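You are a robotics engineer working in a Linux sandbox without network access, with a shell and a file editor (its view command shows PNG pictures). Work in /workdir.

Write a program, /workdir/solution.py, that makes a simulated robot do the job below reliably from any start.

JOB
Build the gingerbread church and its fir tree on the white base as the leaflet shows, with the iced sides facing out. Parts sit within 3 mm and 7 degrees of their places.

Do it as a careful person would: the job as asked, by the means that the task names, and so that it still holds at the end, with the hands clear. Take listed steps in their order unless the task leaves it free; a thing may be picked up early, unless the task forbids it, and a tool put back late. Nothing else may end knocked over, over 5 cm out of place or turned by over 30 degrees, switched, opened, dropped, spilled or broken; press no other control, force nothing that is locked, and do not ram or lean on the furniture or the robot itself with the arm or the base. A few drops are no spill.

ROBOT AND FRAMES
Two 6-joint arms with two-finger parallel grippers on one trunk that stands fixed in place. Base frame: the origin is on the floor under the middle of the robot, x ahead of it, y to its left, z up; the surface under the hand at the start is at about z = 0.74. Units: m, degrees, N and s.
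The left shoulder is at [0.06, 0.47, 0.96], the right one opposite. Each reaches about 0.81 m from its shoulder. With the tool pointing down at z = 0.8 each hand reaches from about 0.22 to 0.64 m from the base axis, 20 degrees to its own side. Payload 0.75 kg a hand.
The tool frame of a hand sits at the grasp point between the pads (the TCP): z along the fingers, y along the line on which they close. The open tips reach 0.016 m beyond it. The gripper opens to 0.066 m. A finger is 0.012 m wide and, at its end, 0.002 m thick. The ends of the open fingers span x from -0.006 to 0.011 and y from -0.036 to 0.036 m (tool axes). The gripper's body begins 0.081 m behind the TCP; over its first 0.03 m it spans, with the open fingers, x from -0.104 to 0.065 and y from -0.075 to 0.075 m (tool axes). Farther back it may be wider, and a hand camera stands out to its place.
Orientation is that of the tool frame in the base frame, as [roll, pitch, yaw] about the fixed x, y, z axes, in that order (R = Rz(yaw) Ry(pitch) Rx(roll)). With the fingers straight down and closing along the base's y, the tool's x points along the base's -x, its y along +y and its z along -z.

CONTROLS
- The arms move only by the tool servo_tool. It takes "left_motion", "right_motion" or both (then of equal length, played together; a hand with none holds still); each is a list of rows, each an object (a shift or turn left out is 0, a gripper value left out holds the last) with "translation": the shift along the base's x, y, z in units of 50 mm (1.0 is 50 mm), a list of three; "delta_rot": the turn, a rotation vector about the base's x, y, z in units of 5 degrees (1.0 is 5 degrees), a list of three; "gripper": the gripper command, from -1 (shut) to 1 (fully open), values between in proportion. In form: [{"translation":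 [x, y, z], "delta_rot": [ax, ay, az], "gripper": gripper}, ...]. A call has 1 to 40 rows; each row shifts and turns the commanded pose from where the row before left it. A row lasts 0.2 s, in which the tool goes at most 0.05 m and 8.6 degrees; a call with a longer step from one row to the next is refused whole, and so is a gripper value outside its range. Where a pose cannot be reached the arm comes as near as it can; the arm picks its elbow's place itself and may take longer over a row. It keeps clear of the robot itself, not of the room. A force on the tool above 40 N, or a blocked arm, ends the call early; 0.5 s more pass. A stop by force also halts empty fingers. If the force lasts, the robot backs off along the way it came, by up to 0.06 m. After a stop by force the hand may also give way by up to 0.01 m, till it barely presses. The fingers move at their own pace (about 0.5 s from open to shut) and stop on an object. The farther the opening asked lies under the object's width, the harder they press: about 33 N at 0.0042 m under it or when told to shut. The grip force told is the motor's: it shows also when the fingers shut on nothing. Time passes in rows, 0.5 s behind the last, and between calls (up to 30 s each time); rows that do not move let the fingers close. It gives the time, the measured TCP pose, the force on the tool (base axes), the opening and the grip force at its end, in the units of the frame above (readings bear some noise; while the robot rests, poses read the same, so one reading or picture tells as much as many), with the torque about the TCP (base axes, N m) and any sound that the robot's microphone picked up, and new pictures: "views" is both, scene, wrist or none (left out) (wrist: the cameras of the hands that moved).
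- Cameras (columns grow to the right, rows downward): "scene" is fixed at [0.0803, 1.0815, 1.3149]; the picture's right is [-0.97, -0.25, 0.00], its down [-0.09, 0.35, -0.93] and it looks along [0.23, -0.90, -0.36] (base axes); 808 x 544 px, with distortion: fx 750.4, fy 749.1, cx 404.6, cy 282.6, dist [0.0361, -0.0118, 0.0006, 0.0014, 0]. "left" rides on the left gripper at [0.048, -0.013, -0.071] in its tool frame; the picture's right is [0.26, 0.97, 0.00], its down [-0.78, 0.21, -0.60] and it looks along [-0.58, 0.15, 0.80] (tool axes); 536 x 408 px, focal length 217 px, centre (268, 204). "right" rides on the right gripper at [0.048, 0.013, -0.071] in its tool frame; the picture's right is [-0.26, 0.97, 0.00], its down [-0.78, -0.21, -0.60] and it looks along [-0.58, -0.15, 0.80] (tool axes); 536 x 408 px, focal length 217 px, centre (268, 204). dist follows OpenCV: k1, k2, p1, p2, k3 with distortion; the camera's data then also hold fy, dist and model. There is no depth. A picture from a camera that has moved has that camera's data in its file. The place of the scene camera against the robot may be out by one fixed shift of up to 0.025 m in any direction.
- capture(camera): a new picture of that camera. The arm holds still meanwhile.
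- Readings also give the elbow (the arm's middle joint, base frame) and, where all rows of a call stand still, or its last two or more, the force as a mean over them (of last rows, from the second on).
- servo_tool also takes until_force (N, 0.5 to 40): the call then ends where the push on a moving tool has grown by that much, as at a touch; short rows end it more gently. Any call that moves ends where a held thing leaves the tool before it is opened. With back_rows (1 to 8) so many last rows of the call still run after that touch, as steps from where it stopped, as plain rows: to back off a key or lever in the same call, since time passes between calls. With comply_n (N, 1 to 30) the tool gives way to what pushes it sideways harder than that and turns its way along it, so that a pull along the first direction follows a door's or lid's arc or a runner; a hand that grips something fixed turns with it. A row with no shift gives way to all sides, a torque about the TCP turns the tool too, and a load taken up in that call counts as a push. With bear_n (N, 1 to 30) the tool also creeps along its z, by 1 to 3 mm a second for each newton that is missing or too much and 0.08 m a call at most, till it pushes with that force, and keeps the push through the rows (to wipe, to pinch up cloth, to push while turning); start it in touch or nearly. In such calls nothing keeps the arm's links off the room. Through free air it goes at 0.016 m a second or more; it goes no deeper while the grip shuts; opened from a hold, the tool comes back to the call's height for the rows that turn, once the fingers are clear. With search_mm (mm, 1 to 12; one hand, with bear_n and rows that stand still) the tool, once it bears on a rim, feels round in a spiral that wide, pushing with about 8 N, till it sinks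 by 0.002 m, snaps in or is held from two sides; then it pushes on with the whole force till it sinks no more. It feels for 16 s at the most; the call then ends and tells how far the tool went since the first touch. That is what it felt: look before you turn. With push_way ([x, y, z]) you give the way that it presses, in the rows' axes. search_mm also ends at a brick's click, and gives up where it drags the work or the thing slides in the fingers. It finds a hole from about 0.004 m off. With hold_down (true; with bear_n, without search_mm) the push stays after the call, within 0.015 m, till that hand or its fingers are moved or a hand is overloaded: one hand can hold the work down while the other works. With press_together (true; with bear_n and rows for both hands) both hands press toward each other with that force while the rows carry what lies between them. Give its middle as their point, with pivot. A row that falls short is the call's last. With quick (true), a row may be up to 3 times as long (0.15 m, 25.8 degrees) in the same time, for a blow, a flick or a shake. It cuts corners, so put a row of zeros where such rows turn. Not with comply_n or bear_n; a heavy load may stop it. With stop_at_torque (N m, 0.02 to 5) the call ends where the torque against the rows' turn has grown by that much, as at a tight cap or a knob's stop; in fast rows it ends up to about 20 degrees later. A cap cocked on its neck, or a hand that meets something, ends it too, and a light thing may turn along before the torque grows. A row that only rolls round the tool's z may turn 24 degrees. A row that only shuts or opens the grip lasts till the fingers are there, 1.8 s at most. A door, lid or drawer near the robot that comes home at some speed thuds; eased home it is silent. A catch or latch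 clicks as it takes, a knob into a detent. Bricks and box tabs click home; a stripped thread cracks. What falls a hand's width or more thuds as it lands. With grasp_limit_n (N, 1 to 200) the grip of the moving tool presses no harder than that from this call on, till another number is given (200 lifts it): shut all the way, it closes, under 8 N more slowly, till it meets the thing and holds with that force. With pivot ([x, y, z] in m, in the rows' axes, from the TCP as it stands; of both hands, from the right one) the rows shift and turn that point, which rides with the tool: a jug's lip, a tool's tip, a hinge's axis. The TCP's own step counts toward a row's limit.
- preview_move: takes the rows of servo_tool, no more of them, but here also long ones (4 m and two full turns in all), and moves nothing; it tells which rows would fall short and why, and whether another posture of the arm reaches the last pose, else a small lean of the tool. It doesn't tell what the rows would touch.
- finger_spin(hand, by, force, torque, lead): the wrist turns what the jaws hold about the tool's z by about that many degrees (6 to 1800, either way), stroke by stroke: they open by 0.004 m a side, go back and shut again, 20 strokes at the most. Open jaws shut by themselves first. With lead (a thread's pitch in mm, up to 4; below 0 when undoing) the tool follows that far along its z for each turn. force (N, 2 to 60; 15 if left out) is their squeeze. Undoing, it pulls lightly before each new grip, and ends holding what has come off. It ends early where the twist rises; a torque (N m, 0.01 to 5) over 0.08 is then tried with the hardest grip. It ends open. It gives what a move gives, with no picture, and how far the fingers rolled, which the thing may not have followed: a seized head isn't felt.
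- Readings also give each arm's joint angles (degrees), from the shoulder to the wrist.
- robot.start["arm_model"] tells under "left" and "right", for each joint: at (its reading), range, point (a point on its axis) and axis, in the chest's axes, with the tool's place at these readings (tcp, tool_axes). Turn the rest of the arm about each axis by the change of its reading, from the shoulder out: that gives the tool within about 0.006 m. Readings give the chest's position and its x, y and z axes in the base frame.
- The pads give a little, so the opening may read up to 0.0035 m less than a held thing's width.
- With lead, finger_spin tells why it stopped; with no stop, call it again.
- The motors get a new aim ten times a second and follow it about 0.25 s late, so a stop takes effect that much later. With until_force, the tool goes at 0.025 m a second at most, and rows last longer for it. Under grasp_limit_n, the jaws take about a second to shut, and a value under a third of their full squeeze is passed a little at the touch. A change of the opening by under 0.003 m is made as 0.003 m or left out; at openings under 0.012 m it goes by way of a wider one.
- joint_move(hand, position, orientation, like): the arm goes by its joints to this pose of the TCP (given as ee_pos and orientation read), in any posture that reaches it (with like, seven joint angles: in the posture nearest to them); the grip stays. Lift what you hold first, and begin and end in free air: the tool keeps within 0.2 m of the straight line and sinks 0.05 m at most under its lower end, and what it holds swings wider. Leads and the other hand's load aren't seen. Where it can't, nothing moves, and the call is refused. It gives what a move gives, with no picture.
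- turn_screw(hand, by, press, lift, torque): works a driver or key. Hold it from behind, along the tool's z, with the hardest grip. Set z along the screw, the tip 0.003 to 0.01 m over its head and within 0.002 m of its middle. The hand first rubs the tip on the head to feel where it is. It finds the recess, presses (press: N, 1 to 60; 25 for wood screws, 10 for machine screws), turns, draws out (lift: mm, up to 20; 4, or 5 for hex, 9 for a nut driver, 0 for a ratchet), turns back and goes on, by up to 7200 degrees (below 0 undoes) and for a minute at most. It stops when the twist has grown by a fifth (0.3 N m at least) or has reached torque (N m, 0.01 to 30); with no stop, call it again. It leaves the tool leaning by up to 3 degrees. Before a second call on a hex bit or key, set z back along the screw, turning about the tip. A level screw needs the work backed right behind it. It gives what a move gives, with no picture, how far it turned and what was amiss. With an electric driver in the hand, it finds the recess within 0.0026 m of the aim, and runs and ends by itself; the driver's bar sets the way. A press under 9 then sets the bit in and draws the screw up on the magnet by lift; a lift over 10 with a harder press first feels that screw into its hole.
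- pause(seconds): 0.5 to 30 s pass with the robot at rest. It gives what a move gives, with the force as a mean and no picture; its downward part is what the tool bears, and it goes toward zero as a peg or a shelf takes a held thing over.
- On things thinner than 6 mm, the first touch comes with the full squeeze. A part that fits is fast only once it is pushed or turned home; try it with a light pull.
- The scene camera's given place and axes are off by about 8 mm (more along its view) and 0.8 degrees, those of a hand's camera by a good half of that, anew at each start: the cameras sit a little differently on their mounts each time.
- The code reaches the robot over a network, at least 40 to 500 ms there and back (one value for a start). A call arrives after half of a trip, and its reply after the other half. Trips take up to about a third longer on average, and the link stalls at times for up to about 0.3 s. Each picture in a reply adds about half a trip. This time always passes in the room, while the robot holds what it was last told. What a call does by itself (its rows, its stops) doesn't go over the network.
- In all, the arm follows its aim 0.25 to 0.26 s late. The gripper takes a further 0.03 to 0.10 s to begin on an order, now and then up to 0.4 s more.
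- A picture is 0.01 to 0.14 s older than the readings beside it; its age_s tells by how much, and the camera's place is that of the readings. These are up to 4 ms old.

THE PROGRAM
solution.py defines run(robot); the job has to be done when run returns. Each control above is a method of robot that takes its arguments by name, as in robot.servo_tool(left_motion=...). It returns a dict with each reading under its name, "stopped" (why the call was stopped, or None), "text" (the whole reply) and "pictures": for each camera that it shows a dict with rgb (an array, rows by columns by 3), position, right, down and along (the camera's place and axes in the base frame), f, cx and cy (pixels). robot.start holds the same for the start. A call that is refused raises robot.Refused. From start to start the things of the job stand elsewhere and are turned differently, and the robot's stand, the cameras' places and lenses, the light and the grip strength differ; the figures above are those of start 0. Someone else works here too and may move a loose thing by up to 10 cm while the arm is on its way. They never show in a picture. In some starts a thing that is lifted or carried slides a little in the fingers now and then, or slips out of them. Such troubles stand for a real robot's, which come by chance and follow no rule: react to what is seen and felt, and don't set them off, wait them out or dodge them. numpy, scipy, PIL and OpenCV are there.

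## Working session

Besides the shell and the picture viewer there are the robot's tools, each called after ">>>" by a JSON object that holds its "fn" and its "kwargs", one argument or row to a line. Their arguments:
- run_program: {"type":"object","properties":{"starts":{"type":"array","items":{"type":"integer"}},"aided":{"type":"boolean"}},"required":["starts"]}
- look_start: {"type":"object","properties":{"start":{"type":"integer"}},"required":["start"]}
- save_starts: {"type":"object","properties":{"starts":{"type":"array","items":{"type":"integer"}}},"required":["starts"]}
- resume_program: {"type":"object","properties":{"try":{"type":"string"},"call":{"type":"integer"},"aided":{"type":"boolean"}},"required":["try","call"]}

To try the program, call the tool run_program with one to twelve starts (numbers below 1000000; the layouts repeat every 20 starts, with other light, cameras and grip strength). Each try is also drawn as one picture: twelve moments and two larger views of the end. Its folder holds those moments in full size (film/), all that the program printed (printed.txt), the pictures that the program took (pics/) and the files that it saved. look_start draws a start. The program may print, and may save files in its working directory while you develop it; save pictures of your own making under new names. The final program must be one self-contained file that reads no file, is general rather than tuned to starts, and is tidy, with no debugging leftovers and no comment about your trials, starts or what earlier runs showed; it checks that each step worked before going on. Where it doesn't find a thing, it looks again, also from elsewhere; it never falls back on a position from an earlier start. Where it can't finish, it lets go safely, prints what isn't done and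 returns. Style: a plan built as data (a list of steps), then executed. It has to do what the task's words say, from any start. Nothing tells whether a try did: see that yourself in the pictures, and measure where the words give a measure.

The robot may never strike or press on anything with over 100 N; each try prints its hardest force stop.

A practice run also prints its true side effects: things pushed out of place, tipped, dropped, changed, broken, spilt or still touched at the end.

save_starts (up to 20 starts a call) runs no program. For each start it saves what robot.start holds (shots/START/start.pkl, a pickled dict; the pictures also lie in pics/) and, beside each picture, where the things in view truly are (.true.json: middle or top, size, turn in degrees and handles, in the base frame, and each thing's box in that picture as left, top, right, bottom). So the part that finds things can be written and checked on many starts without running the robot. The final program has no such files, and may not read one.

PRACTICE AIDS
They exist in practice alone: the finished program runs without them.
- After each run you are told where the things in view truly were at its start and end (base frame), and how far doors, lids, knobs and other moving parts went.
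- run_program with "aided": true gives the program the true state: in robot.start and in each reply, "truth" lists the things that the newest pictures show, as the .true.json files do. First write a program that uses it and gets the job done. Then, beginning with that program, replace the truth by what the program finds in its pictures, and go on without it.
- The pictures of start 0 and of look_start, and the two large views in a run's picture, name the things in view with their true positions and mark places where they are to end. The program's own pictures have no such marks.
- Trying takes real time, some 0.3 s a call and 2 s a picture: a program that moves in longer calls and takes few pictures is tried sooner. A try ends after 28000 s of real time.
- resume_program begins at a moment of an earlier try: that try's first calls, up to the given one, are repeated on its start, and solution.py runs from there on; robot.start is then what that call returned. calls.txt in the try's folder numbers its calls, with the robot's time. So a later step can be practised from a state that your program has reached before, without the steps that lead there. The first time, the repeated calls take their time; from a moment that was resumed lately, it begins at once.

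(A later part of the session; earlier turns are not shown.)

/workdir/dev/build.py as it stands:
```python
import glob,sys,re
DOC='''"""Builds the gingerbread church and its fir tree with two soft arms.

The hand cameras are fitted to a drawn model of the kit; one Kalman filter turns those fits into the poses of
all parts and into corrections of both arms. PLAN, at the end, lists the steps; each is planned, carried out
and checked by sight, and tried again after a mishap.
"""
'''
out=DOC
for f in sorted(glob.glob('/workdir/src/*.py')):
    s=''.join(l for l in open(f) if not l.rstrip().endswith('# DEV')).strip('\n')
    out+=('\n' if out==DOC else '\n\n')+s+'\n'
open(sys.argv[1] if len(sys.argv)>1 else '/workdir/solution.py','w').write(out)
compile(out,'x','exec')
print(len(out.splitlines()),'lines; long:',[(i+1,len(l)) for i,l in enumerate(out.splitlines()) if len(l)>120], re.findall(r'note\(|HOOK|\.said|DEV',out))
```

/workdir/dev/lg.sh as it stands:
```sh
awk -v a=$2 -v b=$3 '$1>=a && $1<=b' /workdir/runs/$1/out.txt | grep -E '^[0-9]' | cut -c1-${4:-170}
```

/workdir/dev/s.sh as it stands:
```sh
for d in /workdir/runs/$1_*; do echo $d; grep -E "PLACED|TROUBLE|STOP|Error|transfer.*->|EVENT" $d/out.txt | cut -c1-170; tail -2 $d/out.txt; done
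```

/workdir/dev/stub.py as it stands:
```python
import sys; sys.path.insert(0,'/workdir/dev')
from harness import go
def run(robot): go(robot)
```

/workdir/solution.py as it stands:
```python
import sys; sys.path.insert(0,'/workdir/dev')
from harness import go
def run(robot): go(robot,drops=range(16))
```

```bash
cd /workdir/dev && for r in "020_start40 199 233" "020_start40 575 583" "020_start25 104 117"; do echo == $r; bash lg.sh $r 140 | awk '/ seen [a-z]/{if(++n[$1]>1)next}1' | grep -v -E "hover|peck"; done
```

```text
== 020_start40 199 233
199 #83 l t618/1275 narrow tower wall 694 0.62 3949 0.99 | 0.62 0.62 0.59 0.43
199 PLACED narrow tower wall [-0.68 0.17 -0.10 | -0.00 0.03 -0.48] 0.68 0.48
199 STEP 5 narrow tower wall
199 transfer 0.8 narrow tower wall left [  0.   0. 108.] t20
200 #84 l t624/1284 narrow tower wall 376 0.00 2070 0.26 | 0.61 0.00 0.00 0.01 0.00
200 TROUBLE the narrow tower wall is not where it was
201 #85 l t629/1290 wide tower wall 710 0.70 3108 0.94 | 0.73
202 #86 l t631/1293 spire top 505 0.68 2395 0.96 | 0.72
202 seen narrow tower wall [ 497.3 -245.6  751.1] [ 0.2 -1.   0. ] -70 0.08 -6 0.32 -21 0.25 -77 0.05
202 transfer 1.1 narrow tower wall left [  0.   0. 108.] t20
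203 #87 l t639/1309 narrow tower wall 41 0.68 123 0.99 | 0.71 0.19 0.37 TAKEN [0.30 -1.94 2.02 | -1.20 1.05 2.86] 0.68 TAKEN [1.84 -2.97 -5.
204 #88 l t643/1316 narrow tower wall 217 0.35 1725 0.73 | 0.55 0.51 0.03 0.05 0.35 TAKEN [-10.80 1.67 6.00 | 0.90 1.22 9.02] 0.34
204 grasp [-0.13 9.26 -1.69 | 1.71 0.15 -9.28]
207 shut 3.00 8.10 19.30
208 #89 l t653/1333 narrow tower wall 156 0.02 3430 0.69 | 0.52 0.49 0.02 0.02 0.03
209 EVENT drop narrow tower wall [487.1  99.  785.9]
209 TROUBLE the narrow tower wall was dropped
211 #90 l t662/1348 narrow tower wall 462 0.00 5593 0.40 | 0.46 0.42
212 #91 l t664/1351 wide tower wall 1360 0.00 8400 0.59 | 0.47 0.43
213 #92 l t666/1355 wide tower wall 822 0.00 4483 0.71 | 0.46 0.43
213 seen narrow tower wall [503.  133.9 772.4] [ 0.  1. -0.] 145 0.58 -558 0.06 -590 0.04 -14 0.33
213 transfer 6.7 narrow tower wall left [ 0.  5. 30.] t75 -> right [  0.   0. 108.] t30 at [361.  11. 921.]
214 #93 l t675/1371 narrow tower wall 325 0.60 14773 1.00 | 0.35 0.31 0.28 0.60 0.60 0.56
215 #94 l t679/1379 narrow tower wall 598 0.55 26948 1.00 | 0.27 0.22 0.17 0.32 0.41 0.55 TAKEN [-12.17 5.44 -0.07 | -0.39 -0.74 -3.55]
215 grasp [11.10 -3.99 2.77 | 0.18 0.44 3.72]
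219 shut 4.50 51.30 32.60
220 #95 l t689/1403 narrow tower wall 533 0.00 25730 1.00 | 0.18 0.14 0.10 0.00 0.36 0.42 0.45
221 #96 l t695/1416 narrow tower wall 348 0.64 29146 1.00 | 0.77 0.00 0.40 TAKEN [-0.28 0.71 -9.63 | -4.95 6.49 -5.72] 0.55 TAKEN [0.73 0.26
222 #97 r t700/1428 narrow tower wall 147 0.85 997 1.00 | 0.86 0.02 0.37 TAKEN [-2.31 -0.04 0.54 | -4.18 0.91 -1.73] 0.78 TAKEN [-10.27 -0.1
223 #98 r t704/1438 narrow tower wall 285 0.64 2874 0.99 | 0.83 0.26 0.64 TAKEN [0.85 0.04 4.21 | -0.14 2.55 0.08] 0.41
223 grasp [-0.28 -2.24 -2.59 | 2.16 -1.32 1.30]
227 shut 3.00 7.00 24.70
231 STOP True stopped in row 4 (left hand): the held thing left the tool; the commanded pose is now the measured one time: 718.4
231 TROUBLE the left arm was stopped
231 transfer 2.8 narrow tower wall right [  0.   0. 107.] t30
233 #99 r t728/1483 narrow tower wall 192 0.82 2359 1.00 | 0.67 0.42 0.82 TAKEN [0.41 -0.28 4.56 | 0.77 5.33 -0.42] 0.60
== 020_start40 575 583
575 EVENT drop fir tree foot [330.2 224.5 835.6]
575 TROUBLE the fir tree foot was dropped
577 #256 l t2030/4131 fir tree foot 461 0.00 3421 0.28 | 0.43 0.39
578 #257 l t2034/4136 spire top 106 0.85 629 0.96 | 0.66
579 #258 l t2036/4140 fir tree top 102 0.75 444 0.99 | 0.85
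579 seen fir tree foot [317.1 391.2 753. ] [ 0.1  1.  -0.1] -82 0.14 -80 0.14 -128 0.05 -128 0.05
579 transfer 3.2 fir tree foot left [12.  0. 40.] t50
580 #259 l t2050/4165 fir tree foot 77 0.47 577 0.96 | 0.45 0.42 0.26 0.00 0.44 TAKEN [-5.28 1.72 -0.84 | 6.28 -2.47 -1.68] 0.47 TAKEN [-9.3
581 #260 l t2054/4173 fir tree foot 127 0.29 1057 0.91 | 0.40 0.37 0.01 0.29 TAKEN [4.79 1.87 -1.15 | 0.76 -5.61 3.01] 0.00 0.04
581 grasp [1.92 -5.61 3.14 | -6.06 0.77 -4.11]
582 STOP False stopped in row 8 (left hand): the force on the tool passed its limit at 40 N (the readings are from after the stop); the comm
582 TROUBLE the left arm was stopped
583 #261 l t2060/4193 fir tree top 256 0.74 1995 0.99 | 0.55
583 transfer 4.7 fir tree foot left [-12.   0.  40.] t0
== 020_start25 104 117
104 #60 r t443/849 long wall 256 0.74 3004 1.00 | 0.50 0.48 0.74 0.77 0.62
104 PLACED long wall [-0.08 0.79 -0.21 | 0.61 -0.17 0.22] 0.51 0.67
104 STEP 3 long wall
104 transfer 0.7 long wall right [ 0.  0. 52.] t10
105 #61 r t449/861 long wall 1064 0.01 5969 0.31 | 0.69 0.01 0.00 0.00
105 TROUBLE the long wall is not where it was
106 #62 r t454/868 tower lid 508 0.93 5041 0.99 | 0.75
107 #63 r t456/873 gable wall 841 0.90 4187 0.93 | 0.80
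107 seen long wall [ 571.1 -285.   765.8] [ 0.1 -1.   0. ] 616 0.62 26 0.39 -47 0.28 -506 0.10
107 transfer 7.4 long wall right [-49.  -4.  41.] t90 -> left [10.  0. 55.] t30 at [306.  34. 942.]
108 #64 r t468/896 long wall 1433 0.60 8235 0.97 | 0.73 0.60 0.60
109 #65 r t472/903 long wall 1632 0.42 10769 0.94 | 0.33 0.42 0.42 0.47 0.48
109 grasp [-0.09 -0.07 2.15 | 0.09 0.01 -0.12]
111 shut 6 55.40 15.90
112 #66 r t479/925 long wall 1608 0.46 10998 0.96 | 0.51 0.49 0.22 0.46 TAKEN [0.59 0.23 1.08 | -3.39 -4.94 1.13] 0.47 0.45
114 EVENT drop long wall [ 531.  -279.4  877.2]
114 TROUBLE the long wall was dropped
116 STOP True None time: 496.0
117 #67 r t501/963 tower lid 0 0.00 0 0.00 | 0.50 0.45
```

```bash
cd /workdir && wc -l src/* && cat dev/build.py dev/s.sh dev/stub.py && ls runs | tail -5
```

```text
      0 src/__pycache__
     98 src/a_geom.py
    124 src/c_render.py
    132 src/d_match.py
    194 src/e_shapes.py
    121 src/f_kin.py
    358 src/g_world.py
    148 src/h_arm.py
    387 src/i_plan.py
    253 src/j_find.py
    311 src/k_skills.py
     74 src/l_main.py
   2200 totalwc: src/__pycache__: Is a directory
```

```bash
cd /workdir && cat src/a_geom.py src/e_shapes.py
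```

```text
from collections import namedtuple
from contextlib import suppress
from copy import copy
from functools import cache, partial
from itertools import islice, product

import cv2
import numpy as np
from scipy.spatial import Delaunay, KDTree
from scipy.spatial.distance import cdist
from scipy.spatial.transform import Rotation

cv2.setNumThreads(1)

# ---------------------------------------------------------------- geometry
# Lengths are in millimetres and angles in radians; a pose is a 4 x 4 matrix.

DEG = np.pi / 180
HOOK = [lambda *a: None] * 3  # DEV
note = lambda *a: HOOK[0](*a)  # DEV
UP = np.array([0.0, 0.0, 1.0])


def about(axis, angle):
    """Rotation matrices about a coordinate axis, for one angle or many."""
    i, j = (axis + 1) % 3, (axis + 2) % 3
    out = np.zeros(np.shape(angle) + (3, 3))
    out[..., axis, axis] = 1
    out[..., i, i] = out[..., j, j] = np.cos(angle)
    out[..., j, i], out[..., i, j] = np.sin(angle), -np.sin(angle)
    return out


rx, ry, rz = (partial(about, axis) for axis in range(3))


def rot(vector):
    return cv2.Rodrigues(vector)[0] if vector.ndim == 1 else Rotation.from_rotvec(vector).as_matrix()


def rotvec(matrix):
    return Rotation.from_matrix(matrix).as_rotvec()


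def pose(position=(0, 0, 0), rotation=np.eye(3)):
    out = np.zeros(np.broadcast_shapes(np.shape(position)[:-1], np.shape(rotation)[:-2]) + (4, 4))
    out[..., :3, :3], out[..., :3, 3], out[..., 3, 3] = rotation, position, 1
    return out


def at(x, y, z=0.0, yaw=0.0):
    """An upright pose; the yaw is in degrees."""
    return pose((x, y, z), rz(yaw * DEG))


def inv(frame):
    return pose(-frame[:3, :3].T @ frame[:3, 3], frame[:3, :3].T)


def apply(frame, points):
    turned = np.asarray(points, float) @ np.swapaxes(frame[..., :3, :3], -1, -2)
    return turned + (frame[:3, 3] if frame.ndim == 2 else frame[..., None, :3, 3])


def shifted(frame, by):
    return pose(frame[..., :3, 3] + by, frame[..., :3, :3])


def twist(step):
    """The pose made of a shift and a rotation vector."""
    return pose(step[..., :3], rot(step[..., 3:]))


def untwist(frame):
    return np.r_[frame[:3, 3], rotvec(frame[:3, :3])]


def gap(a, b):
    """Shift and turn that lead from pose b to pose a, in the outer axes."""
    return np.r_[a[:3, 3] - b[:3, 3], rotvec(a[:3, :3] @ b[:3, :3].T)]


def yaw_of(frame):
    return np.arctan2(frame[1, 0], frame[0, 0])


def norm(vector):
    return float(np.linalg.norm(vector))


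def orthonormal(columns):
    u, _, v = np.linalg.svd(np.array(columns, float).T)
    return u @ v


def spread(shift, turn):
    """Six standard deviations, from millimetres and degrees."""
    return np.r_[np.broadcast_to(shift, 3), np.broadcast_to(turn, 3) * DEG].astype(float)
from d_match import *  # DEV

# ---------------------------------------------------------------- the shapes of the kit
# A standing part's frame is at the middle of its lower edge: x along it, z up, the icing towards -y.

BROWN, WHITE, TEAL, WOOD = (150, 85, 45), (215, 213, 205), (90, 125, 120), (180, 155, 112)
RED, GREEN, YELLOW, BLUE = (175, 30, 35), (40, 115, 50), (190, 150, 20), (40, 85, 160)
CHOCOLATE, SHADOW, FIR = (58, 42, 38), (130, 128, 122), (58, 102, 58)
THICK, SLOT, TAB = 7.7, 8.7, 12.0  # a plate's thickness, a slot's width, a tab's height
BASE_TOP = 18.0
FLOOR = BASE_TOP - TAB


def rectangle(width, height, x=0.0, y=0.0):
    return np.array([[-1, -1], [1, -1], [1, 1], [-1, 1]]) * [width / 2, height / 2] + [x, y]


def circle(radius, x=0.0, y=0.0):
    angles = np.arange(16) * np.pi / 8
    return np.c_[np.cos(angles), np.sin(angles)] * radius + [x, y]


def mirrored(*half):
    half = np.array(half, float)
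    return np.vstack([half, (half[half[:, 0] > 0] * [-1, 1])[::-1]])


def arch(half, sill, spring, tip, x=0.0):
    return mirrored((half, sill), (half, spring), (0.74 * half, 0.44 * spring + 0.56 * tip), (0, tip)) + [x, 0]


def tabbed(tab, *rest):
    return mirrored((tab / 2, 0), (tab / 2, TAB), (rest[0][0], TAB), *rest)


def inset(loop, by):
    runs = np.roll(loop, -1, 0) - loop
    inward = runs[:, ::-1] * [-1, 1] / np.linalg.norm(runs, axis=1)[:, None]
    before = np.roll(inward, 1, 0)
    return loop + by * (inward + before) / np.maximum(1 + (inward * before).sum(1), 0.4)[:, None]


def lifted(loop, z):
    return np.c_[loop, np.full(len(loop), z)]


def band(lower, upper, colour, rounded=False):
    corners = zip(lower, np.roll(lower, -1, 0), np.roll(upper, -1, 0), upper)
    return [Face([quad], colour, rounded) for quad in corners]


def slab(outline, bottom, top, colour, side=None, pockets=(), floor=0.0, inside=None):
    faces = [Face([lifted(outline, top)] + [lifted(p[::-1], top) for p in pockets], colour),
             Face([lifted(outline[::-1], bottom)], colour)]
    faces += band(lifted(outline, bottom), lifted(outline, top), side or colour)
    for pocket in pockets:
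        faces += band(lifted(pocket[::-1], floor), lifted(pocket[::-1], top), inside)
        faces.append(Face([lifted(pocket, floor)], inside))
    return faces


def lathed(profile, colour):
    rings = [lifted(circle(radius), z) for radius, z in profile]
    ends = [Face([rings[-1]], colour, True), Face([rings[0][::-1]], colour, True)]
    return [face for lower, upper in zip(rings, rings[1:]) for face in band(lower, upper, colour, True)] + ends


def piping(loop, z, height):
    """A line of white icing along a loop."""
    outer, inner = inset(loop, -0.65), inset(loop, 0.65)[::-1]
    sides = [band(lifted(edge, z), lifted(edge, z + height), WHITE) for edge in (outer, inner)]
    return [Face([lifted(outer, z + height), lifted(inner, z + height)], WHITE, True), *sides[0], *sides[1]]


def moved(faces, frame):
    return [Face([apply(frame, loop) for loop in f.loops], f.colour, f.rounded) for f in faces]


def plate(outline, border=None, windows=(), green_above=None, both_sides=False):
    half = THICK / 2
    lines = ([] if border is None else [border]) + [loop for loop, _ in windows]
    patches = windows if green_above is None else [(inset(outline[outline[:, 1] >= green_above], 0.8), FIR)]
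    icing = [face for loop in lines for face in piping(loop, half, 0.25 if both_sides else 0.7)]
    icing += [Face([lifted(loop, half + 0.3)], colour) for loop, colour in patches]
    if both_sides:
        icing += moved(icing, pose(rotation=ry(np.pi)))
    return moved(slab(outline, -half, half, BROWN) + icing, pose(rotation=rx(np.pi / 2)))


def wall(width, height, tab, *windows):
    border = mirrored((width / 2 - 2.9, 15.5), (width / 2 - 2.9, height - 2.5))
    return plate(tabbed(tab, (width / 2, height)), border, windows)


def lattice(z):
    """The roof's border and its crossing lines of icing."""
    faces = piping(rectangle(138, 58), z, 1.1)
    for middle, slope in product(np.arange(-84, 85, 28), (-1, 1)):
        low, high = np.clip([middle - 29, middle + 29], -69, 69)
        bead = slab(rectangle((high - low) * np.sqrt(2), 1.3), 0, 1.1, WHITE)
        faces += moved(bead[0:5:2], at((low + high) / 2, slope * ((low + high) / 2 - middle), z, 45 * slope))
    return faces


def upright(*bands):
    """Boxes (middle, half size) around a plate, from (half width, bottom, top)."""
    return [((0, 0, (low + high) / 2), (half, 4.5, (high - low) / 2)) for half, low, high in bands]


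class Shape:
    """How a thing looks, the boxes that enclose it, the stand that it comes on, and if it has a front."""

    def __init__(self, name, faces, boxes, stand=None, raised=0.0, sided=False):
        self.name, self.mesh, self.boxes = name, Mesh(faces), np.array(boxes, float)
        self.stand, self.raised, self.sided = stand, raised, sided
        self.size = np.maximum(np.ptp(self.mesh.tails, axis=0), 1)
        self.middle = self.mesh.tails.min(0) + self.size / 2


def holder(tab, height=TAB):
    faces = slab(rectangle(tab + 13.8, 28), 0, height, WOOD, (125, 115, 80),
                 [rectangle(tab + 1.2, SLOT)], 0.1, (80, 62, 40))
    return Shape("holder", faces, [((0, 0, height / 2), (tab / 2 + 7, 14, height / 2))])


NAVE, TOWER, TREE = 58.0, -50.0, (-112.0, -45.0)  # where they stand on the base
BASE_SLOTS = [rectangle(SLOT, 31.1, *TREE)] + [slot for k in (-1, 1) for slot in (
    rectangle(SLOT, 57.1, NAVE + 61 * k), rectangle(81.1, SLOT, NAVE, 41 * k),
    rectangle(SLOT, 25.1, TOWER + 23 * k), rectangle(37.1, SLOT, TOWER, 26 * k))]

MAT = Shape("mat", [Face([lifted(rectangle(1400, 2000), 0)], TEAL)], [((0, 0, -50), (700, 1000, 50))])
BASE = Shape(
    "base",
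    slab(rectangle(300, 170), 0, BASE_TOP, WHITE, (150, 160, 155), BASE_SLOTS, FLOOR, SHADOW)
    + [Face([lifted(circle(6.1, TOWER, -43 - 15 * k), BASE_TOP + 0.5)], colour)
       for k, colour in enumerate((RED, GREEN, RED))],
    [((0, 0, 9), (150, 85, 9))], sided=True)
GABLE = Shape(
    "gable wall",
    plate(tabbed(56, (44.9, 50.8), (59.2, 58), (65.8, 67.4), (60.2, 70), (54.8, 64.8), (0, 104)),
          mirrored((42.1, 15.5), (42.1, 70.9), (0, 100.4)),
          [(circle(12, 0, 76.6), RED)] + [(arch(8, 24.5, 41, 54.5, x), GREEN) for x in (-18, 18)]),
    upright((28, 0, 12), (45, 12, 78), (66, 52, 70), (30, 78, 90), (13, 90, 102)), holder(56), sided=True)
LONG_WALL = Shape(
    "long wall",
    wall(112, 70, 80, *[(arch(9, 25.4, 43.1, 58.4, x), colour) for x, colour in ((-33, RED), (0, YELLOW), (33, BLUE))]),
    upright((40, 0, 12), (56, 12, 70)), holder(80), sided=True)
NARROW_WALL = Shape(
    "narrow tower wall",
    wall(42, 127, 24, (arch(8.1, 90.5, 104.4, 117.6), YELLOW), (arch(4.9, 37.5, 57, 65.4), BLUE)),
    upright((12, 0, 12), (21, 12, 127)), holder(24), sided=True)
WIDE_WALL = Shape(
    "wide tower wall",
    wall(54, 127, 36, (arch(8.1, 90.5, 104.4, 117.6), YELLOW), (circle(6.5, 0, 75.7), RED),
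         (arch(13, 17.5, 38.5, 60.5), CHOCOLATE)),
    upright((18, 0, 12), (27, 12, 127)), holder(36), sided=True)
ROOF = Shape(
    "roof",
    slab(rectangle(146, 66), 0, 8, BROWN) + lattice(8)
    + lathed([(10.4, 8), (9.8, 18), (8, 23), (3.8, 25)], RED),
    [((0, 0, 4), (73, 33, 4)), ((0, 0, 16), (8, 8, 9))])
STICK = Shape(
    "peppermint stick",
    moved(lathed([(5, -65), (5, 65)], WHITE), pose(rotation=ry(np.pi / 2))),
    [((0, 0, 0), (65, 4.5, 4.5))],
    Shape("cradle", [face for x in (-45, 45) for face in slab(rectangle(10, 30, x), 0, 12.7, WOOD, (125, 115, 80))],
          [((x, 0, 6.5), (5, 15, 6.5)) for x in (-45, 45)]), raised=13.0)
LID = Shape(
    "tower lid",
    slab(rectangle(57.5, 63.5), 7, 15, BROWN, None, [rectangle(SLOT, 21.1)], 7, (105, 60, 38))
    + piping(rectangle(55.4, 61.4), 15, 0.5) + slab(rectangle(36, 42), 0, 7, BROWN),
    [((0, 0, 11), (29, 32, 4)), ((0, 0, 3.5), (18, 21, 3.5))])
TREE_FOOT = Shape(
    "fir tree foot",
    plate(mirrored((15, 0), (15, 12), (29, 12), (15.5, 33.5), (23.6, 33.5), (12.4, 55), (4.7, 55), (4.7, 34.5)),
          green_above=TAB, both_sides=True),
    upright((15, 0, 12), (29, 12, 22), (23, 22, 42), (17, 42, 55)), holder(30))
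TREE_TOP = Shape(
    "fir tree top",
    plate(mirrored((4.7, 23.5), (4.7, 0), (29, 0), (15.5, 21.5), (23.6, 21.5), (12.2, 43.5), (17.6, 43.5), (0, 74)),
          green_above=0, both_sides=True),
    upright((29, 0, 10), (23, 10, 30), (17, 30, 54), (9, 54, 74)), holder(58))
SPIRE_FOOT = Shape(
    "spire foot",
    plate(mirrored((10, 0), (10, 7.5), (25, 7.5), (12.3, 57.5), (4.6, 57.5), (4.6, 32.6)),
          mirrored((22.4, 10), (10.9, 56), (6.3, 56), (6.3, 31.2)), both_sides=True),
    upright((10, 0, 7.5), (25, 7.5, 30), (19, 30, 57.5)), holder(20, 7.5))
SPIRE_TOP = Shape(
    "spire top",
    plate(mirrored((4.5, 26.6), (4.5, 0), (25, 0), (3.9, 81.2), (3.9, 92.3), (11.8, 92.3), (11.8, 100),
                   (3.9, 100), (3.9, 109)),
          mirrored((6.4, 27.6), (6.4, 2), (22.5, 2), (2, 82), (2, 94.3), (9.9, 94.3), (9.9, 98.4),
                   (2, 98.4), (2, 107.1)), both_sides=True),
    upright((25, 0, 25), (19, 25, 55), (12, 55, 109)), holder(50))
```

```bash
cd /workdir && cat src/h_arm.py src/l_main.py
```

```text
from g_world import *  # DEV

# ---------------------------------------------------------------- driving an arm

STICTION = np.array([0.14, 0.82, 0.3, 0.03, 0.05, 0.0]) * DEG  # how far each joint's aim has to lead it
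SAG = np.array([0, -0.175, -0.07, -0.6, -0.5, 0]) * DEG  # and how much farther for each N m that it bears
PAD = np.array([4.0, 0.0, 10.0])  # the middle of the fingers' hold, in the tool's frame
EMPTY = 1.5  # newtons of squeeze under which the fingers hold nothing


class Trouble(Exception):
    """A step did not come out as it should."""


class Lost(Trouble):
    """A thing is not where it was believed to be."""

    def __init__(self, thing, how):
        super().__init__(f"the {thing.name} {how}")
        self.thing = thing


def between(path, shift=30.0, turn=6.0):
    """Joint angles along a path, in steps of at most so many millimetres and degrees."""
    out = []
    for a, b in zip(path, path[1:]):
        tools = chain("left", np.linspace(a, b, 7))[0]
        far = np.linalg.norm(np.diff(tools[:, :3], axis=0), axis=1).sum(0)
        count = int(max(far[3] / shift, norm(far[:3]) / np.sqrt(2) / (turn * DEG))) + 1
        out += list(np.linspace(a, b, count + 1)[1:])
    return np.array(out).reshape(-1, 6)


def play_of(thing):
    """How a thing can move by itself: between the fingers, over the mat, or in its socket."""
    if isinstance(thing.parent, Arm):
        return Play(inv(thing.local) @ pose(PAD), spread((3, 0.5, 3), (2, 8, 2)), spread((18, 0, 18), (0, 25, 0)))
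    if thing.parent.shape is MAT:
        return Play(thing.level(), spread((15, 15, 0), (0, 0, 10)), spread((40, 40, 0), (0, 0, 30)))
    return Play(pose(thing.shape.boxes[0, 0]), spread(4, 6), spread(8, 8))


class Arm(ArmModel):
    def __init__(self, robot, world, hand):
        super().__init__(world, hand)
        self.robot, self.other, self.view = robot, None, None
        self.held, self.grip, self.failed = None, None, []  # failed: the grips of attempts that went wrong
        self.read(robot.start)
        self.halt()

    def halt(self):
        """Takes the arm to be at rest where it is."""
        self.wanted, self.lead = self.q, np.zeros(6)
        self.aim, self.unsure = self.q + SAG * gravity_torques(self.hand, self.q), 20.0  # the command, and its doubt

    def read(self, reply):
        self.reply = reply
        if self.hand in reply["pictures"]:
            self.view = View(reply["pictures"][self.hand])
            told = self.view.told @ inv(camera_mount(self.hand))
        else:
            turn = Rotation.from_euler("xyz", reply[self.hand + "_orientation"], degrees=True)
            told = pose(np.array(reply[self.hand + "_ee_pos"]) * 1000, turn.as_matrix())
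        self.moved_to(joints(self.hand, told))
        self.opening = reply[self.hand + "_grip_width"] * 1000
        self.squeeze = reply[self.hand + "_grip_force"]
        self.force = np.array(reply[self.hand + "_wrist_force"])

    def rows(self, path, pace):
        """Rows along a path of joint angles, eased at its ends, with each aim ahead of its joint by the stiction."""
        stops = [self.wanted, *between([self.wanted, *path], 44 * pace, 7.8 * min(1.0, 1.5 * pace))]
        if len(stops) > 2 and pace > 0.15:
            ending = np.outer([0.55, 0.85, 1], stops[-1] - stops[-2]) + stops[-2]
            stops = [stops[0], 0.6 * stops[0] + 0.4 * stops[1], *stops[1:-1], *ending]
        rows = []
        for q in stops[1:]:
            self.lead = np.clip(self.lead + 20 * (q - self.wanted), -STICTION, STICTION)
            last, self.wanted, self.aim = self.aim, q, q + self.lead + SAG * gravity_torques(self.hand, q)
            step = gap(*chain(self.hand, [self.aim, last])[0])
            count = int(max(norm(step[:3]) / 49.5, norm(step[3:]) / (8.5 * DEG))) + 1
            rows += [{"translation": (step[:3] / 50 / count).tolist(),
                      "delta_rot": (step[3:] / DEG / 5 / count).tolist()} for _ in range(count)]
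        return rows

    def move(self, path=(), opening=None, look=None, pace=1.0, rest=0, touching=False):
        """Follows a path of joint angles, then looks at a thing (or, with True, at whatever is there)."""
        self.unsure += 0.1 + np.abs(np.diff([self.wanted, *path], axis=0)).sum(0).max() / (6 * DEG)
        rows = self.rows(path, pace) + [{} for _ in range(rest if len(path) else max(rest, 1))]
        if opening is not None:
            rows[0]["gripper"] = float(np.clip(2 * opening / WIDEST - 1, -1, 1))
        while rows:
            some, rows = rows[:40], rows[40:]
            views = "wrist" if look and not rows else "none"
            self.read(self.robot.servo_tool(**{self.hand + "_motion": some}, views=views))
            short = not rows and norm(gap(*chain(self.hand, [self.wanted, self.q])[0])[:3]) > 18
            stopped = short or self.reply["stopped"] or "commanded pose" in self.reply["text"]
            if stopped:
                note("STOP", short, self.reply["stopped"], self.reply["text"][:300])  # DEV
                self.other.read(self.reply)
                self.other.halt()
                self.halt()
            for arm in (self, self.other):
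                if arm.held and arm.squeeze < EMPTY:
                    part, arm.held = arm.held, None
                    raise Lost(part, "slipped out of the fingers")
            if stopped and len(path):
                raise Trouble(f"the {self.hand} arm was stopped")
        HOOK[1](self, len(path), pace, touching)  # DEV
        if len(path) and not touching:
            gain = self.unsure / (self.unsure + 1 + 6 * pace)
            self.aim, self.unsure = self.aim - gain * (self.wanted - self.q), (1 - gain) * self.unsure
        if not touching:
            self.wanted = self.q
        if look:
            self.study(self.held if look is True else look)

    def look(self, thing=True):
        self.move(look=thing, touching=True)

    def study(self, thing=None):
        """Fits the model to the newest picture of this hand's camera, allowing for the thing to have shifted."""
        self.other.read(self.reply)
        self.view.hide_hands(self.camera.pose, (self, self.other))
        self.world.explain(self.view, self, thing, thing and play_of(thing))
        if thing and isinstance(thing.parent, Arm):
            thing.unsettle(spread((0.15, 0.05, 0.15), (0.3, 0.3, 0.2)), play_of(thing).pivot)

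    def straight(self, *tools):
        """Joint angles that lead the tool straight through these poses."""
        path, last = [], self.tool_at(self.wanted)
        for tool in tools:
            step = gap(tool, last)
            count = int(max(norm(step[:3]) / 20, norm(step[3:]) / (6 * DEG))) + 1
            path += [pose(last[:3, 3] + step[:3] * k / count, rot(step[3:] * k / count) @ last[:3, :3])
                     for k in range(1, count + 1)]
            last = tool
        path = self.joints_for(np.array(path))
        if leeway(path).min() < -9 or np.abs(np.diff([self.wanted, *path], axis=0)).max() > 60 * DEG:
            raise Trouble(f"the {self.hand} hand cannot reach there")
        return path

    def settle(self, tool, within=0.7, tries=3):
        """Nudges the tool until its readings put it at the pose."""
        for _ in range(tries):
            off = gap(tool, self.pose)
            if norm(off[:3]) < within and norm(off[3:]) < within * DEG:
                return
            self.move(self.straight(tool), pace=0.1)
from k_skills import *  # DEV

# ---------------------------------------------------------------- the plan, in the leaflet's order

PITCH = 35.6 * DEG  # of the roofs
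ONE_WAY, BOTH_WAYS = (0,), (0, 180)
INTO_SLOT = [[at(0, 0, 42), at(0, 0, 20)]]
BETWEEN_GABLES = [[at(0, 0, 82, yaw), at(0, 0, 26, yaw), at(0, 0, 20)] for yaw in (-25, 25)]
AGAINST_TOWER = [[at(0, -22, 45), pose((0, -4, 20), rx(1.2 * DEG))]]

PLAN = [
    Step(GABLE, BASE, at(NAVE - 61, 0, FLOOR, -90), ONE_WAY, INTO_SLOT, TAB),
    Step(GABLE, BASE, at(NAVE + 61, 0, FLOOR, 90), ONE_WAY, INTO_SLOT, TAB),
    Step(LONG_WALL, BASE, at(NAVE, 41, FLOOR, 180), ONE_WAY, BETWEEN_GABLES, TAB),
    Step(LONG_WALL, BASE, at(NAVE, -41, FLOOR, 0), ONE_WAY, BETWEEN_GABLES, TAB),
    Step(NARROW_WALL, BASE, at(TOWER + 23, 0, FLOOR, 90), ONE_WAY, [[at(0, 15, 42), at(0, 0, 20)]], TAB),
    Step(NARROW_WALL, BASE, at(TOWER - 23, 0, FLOOR, -90), ONE_WAY, INTO_SLOT, TAB),
    Step(WIDE_WALL, BASE, at(TOWER, 26, FLOOR, 180), ONE_WAY, AGAINST_TOWER, TAB),
    Step(WIDE_WALL, BASE, at(TOWER, -26, FLOOR, 0), ONE_WAY, AGAINST_TOWER, TAB),
    *[Step(ROOF, BASE, at(NAVE, 0, 0, yaw) @ pose((0, -28, 90), rx(PITCH)), BOTH_WAYS,
           [[at(0, 0, 35), at(0, 2, 13), at(0, 1.2, 1.5)]], 0) for yaw in (180, 0)],
    Step(STICK, BASE, at(NAVE, 0, 116.2), BOTH_WAYS, [[at(8, 0, 35), at(2, 0, 16), at(0, 0, 6)]], 0),
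    Step(LID, BASE, at(TOWER, 0, 126), BOTH_WAYS, [[at(0, 0, 35), at(0, 0, 15)]], 7),
    Step(TREE_FOOT, BASE, at(*TREE, FLOOR, 90), BOTH_WAYS, INTO_SLOT, TAB),
    Step(SPIRE_FOOT, LID, at(0, 0, 7.5, 90), BOTH_WAYS, [[at(0, 0, 35), at(0, 0, 16)]], 7.5),
    Step(TREE_TOP, TREE_FOOT, at(0, 0, TAB, 90), BOTH_WAYS, [[at(0, 0, 70), at(0, 0, 48)]], 20),
    Step(SPIRE_TOP, SPIRE_FOOT, at(0, 0, 7.5, 90), BOTH_WAYS, [[at(0, 0, 75), at(0, 0, 55)]], 23),
]
ATTEMPTS = 6  # at any one step


def unfinished(world):
    return [step for step in PLAN if not any(thing.placed is step for thing in world.things)]


def build(arms):
    """Works through the plan; after a mishap it gets clear, finds what was lost and tries the step again."""
    world, mishaps = arms[0].world, []
    take_stock(arms, [step.shape for step in PLAN])
    while unfinished(world) or mishaps:
        HOOK[2](arms, mishaps)  # DEV
        try:
            if mishaps:
                get_clear(arms)
                find_again(arms, getattr(mishaps[-1], "thing", None), (unfinished(world) or PLAN)[0])
            if world.missing:
                raise Trouble(f"the {world.missing[0].name} is nowhere to be seen")
            for step in unfinished(world)[:1]:
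                carry_out(step, arms)
            if not unfinished(world):
                look_over(arms)
            mishaps, arms[0].failed, arms[1].failed = [], [], []
        except Trouble as trouble:
            note("TROUBLE", trouble)  # DEV
            mishaps.append(trouble)
            if len(mishaps) == ATTEMPTS:
                raise


def run(robot):
    world = World()
    arms = [Arm(robot, world, hand) for hand in SIDE]
    arms[1].other, arms[0].other = arms
    try:
        build(arms)
    except (Trouble, robot.Refused) as trouble:
        print(f"Stopped: {trouble}. Not in place:", ", ".join(step.shape.name for step in unfinished(world)))
        with suppress(Trouble):
            get_clear(arms)
    for arm in sorted(arms, key=lambda arm: arm.held is not None):
        with suppress(Trouble):
            if arm.held:
                put_away(arm)
            park(arm)
```

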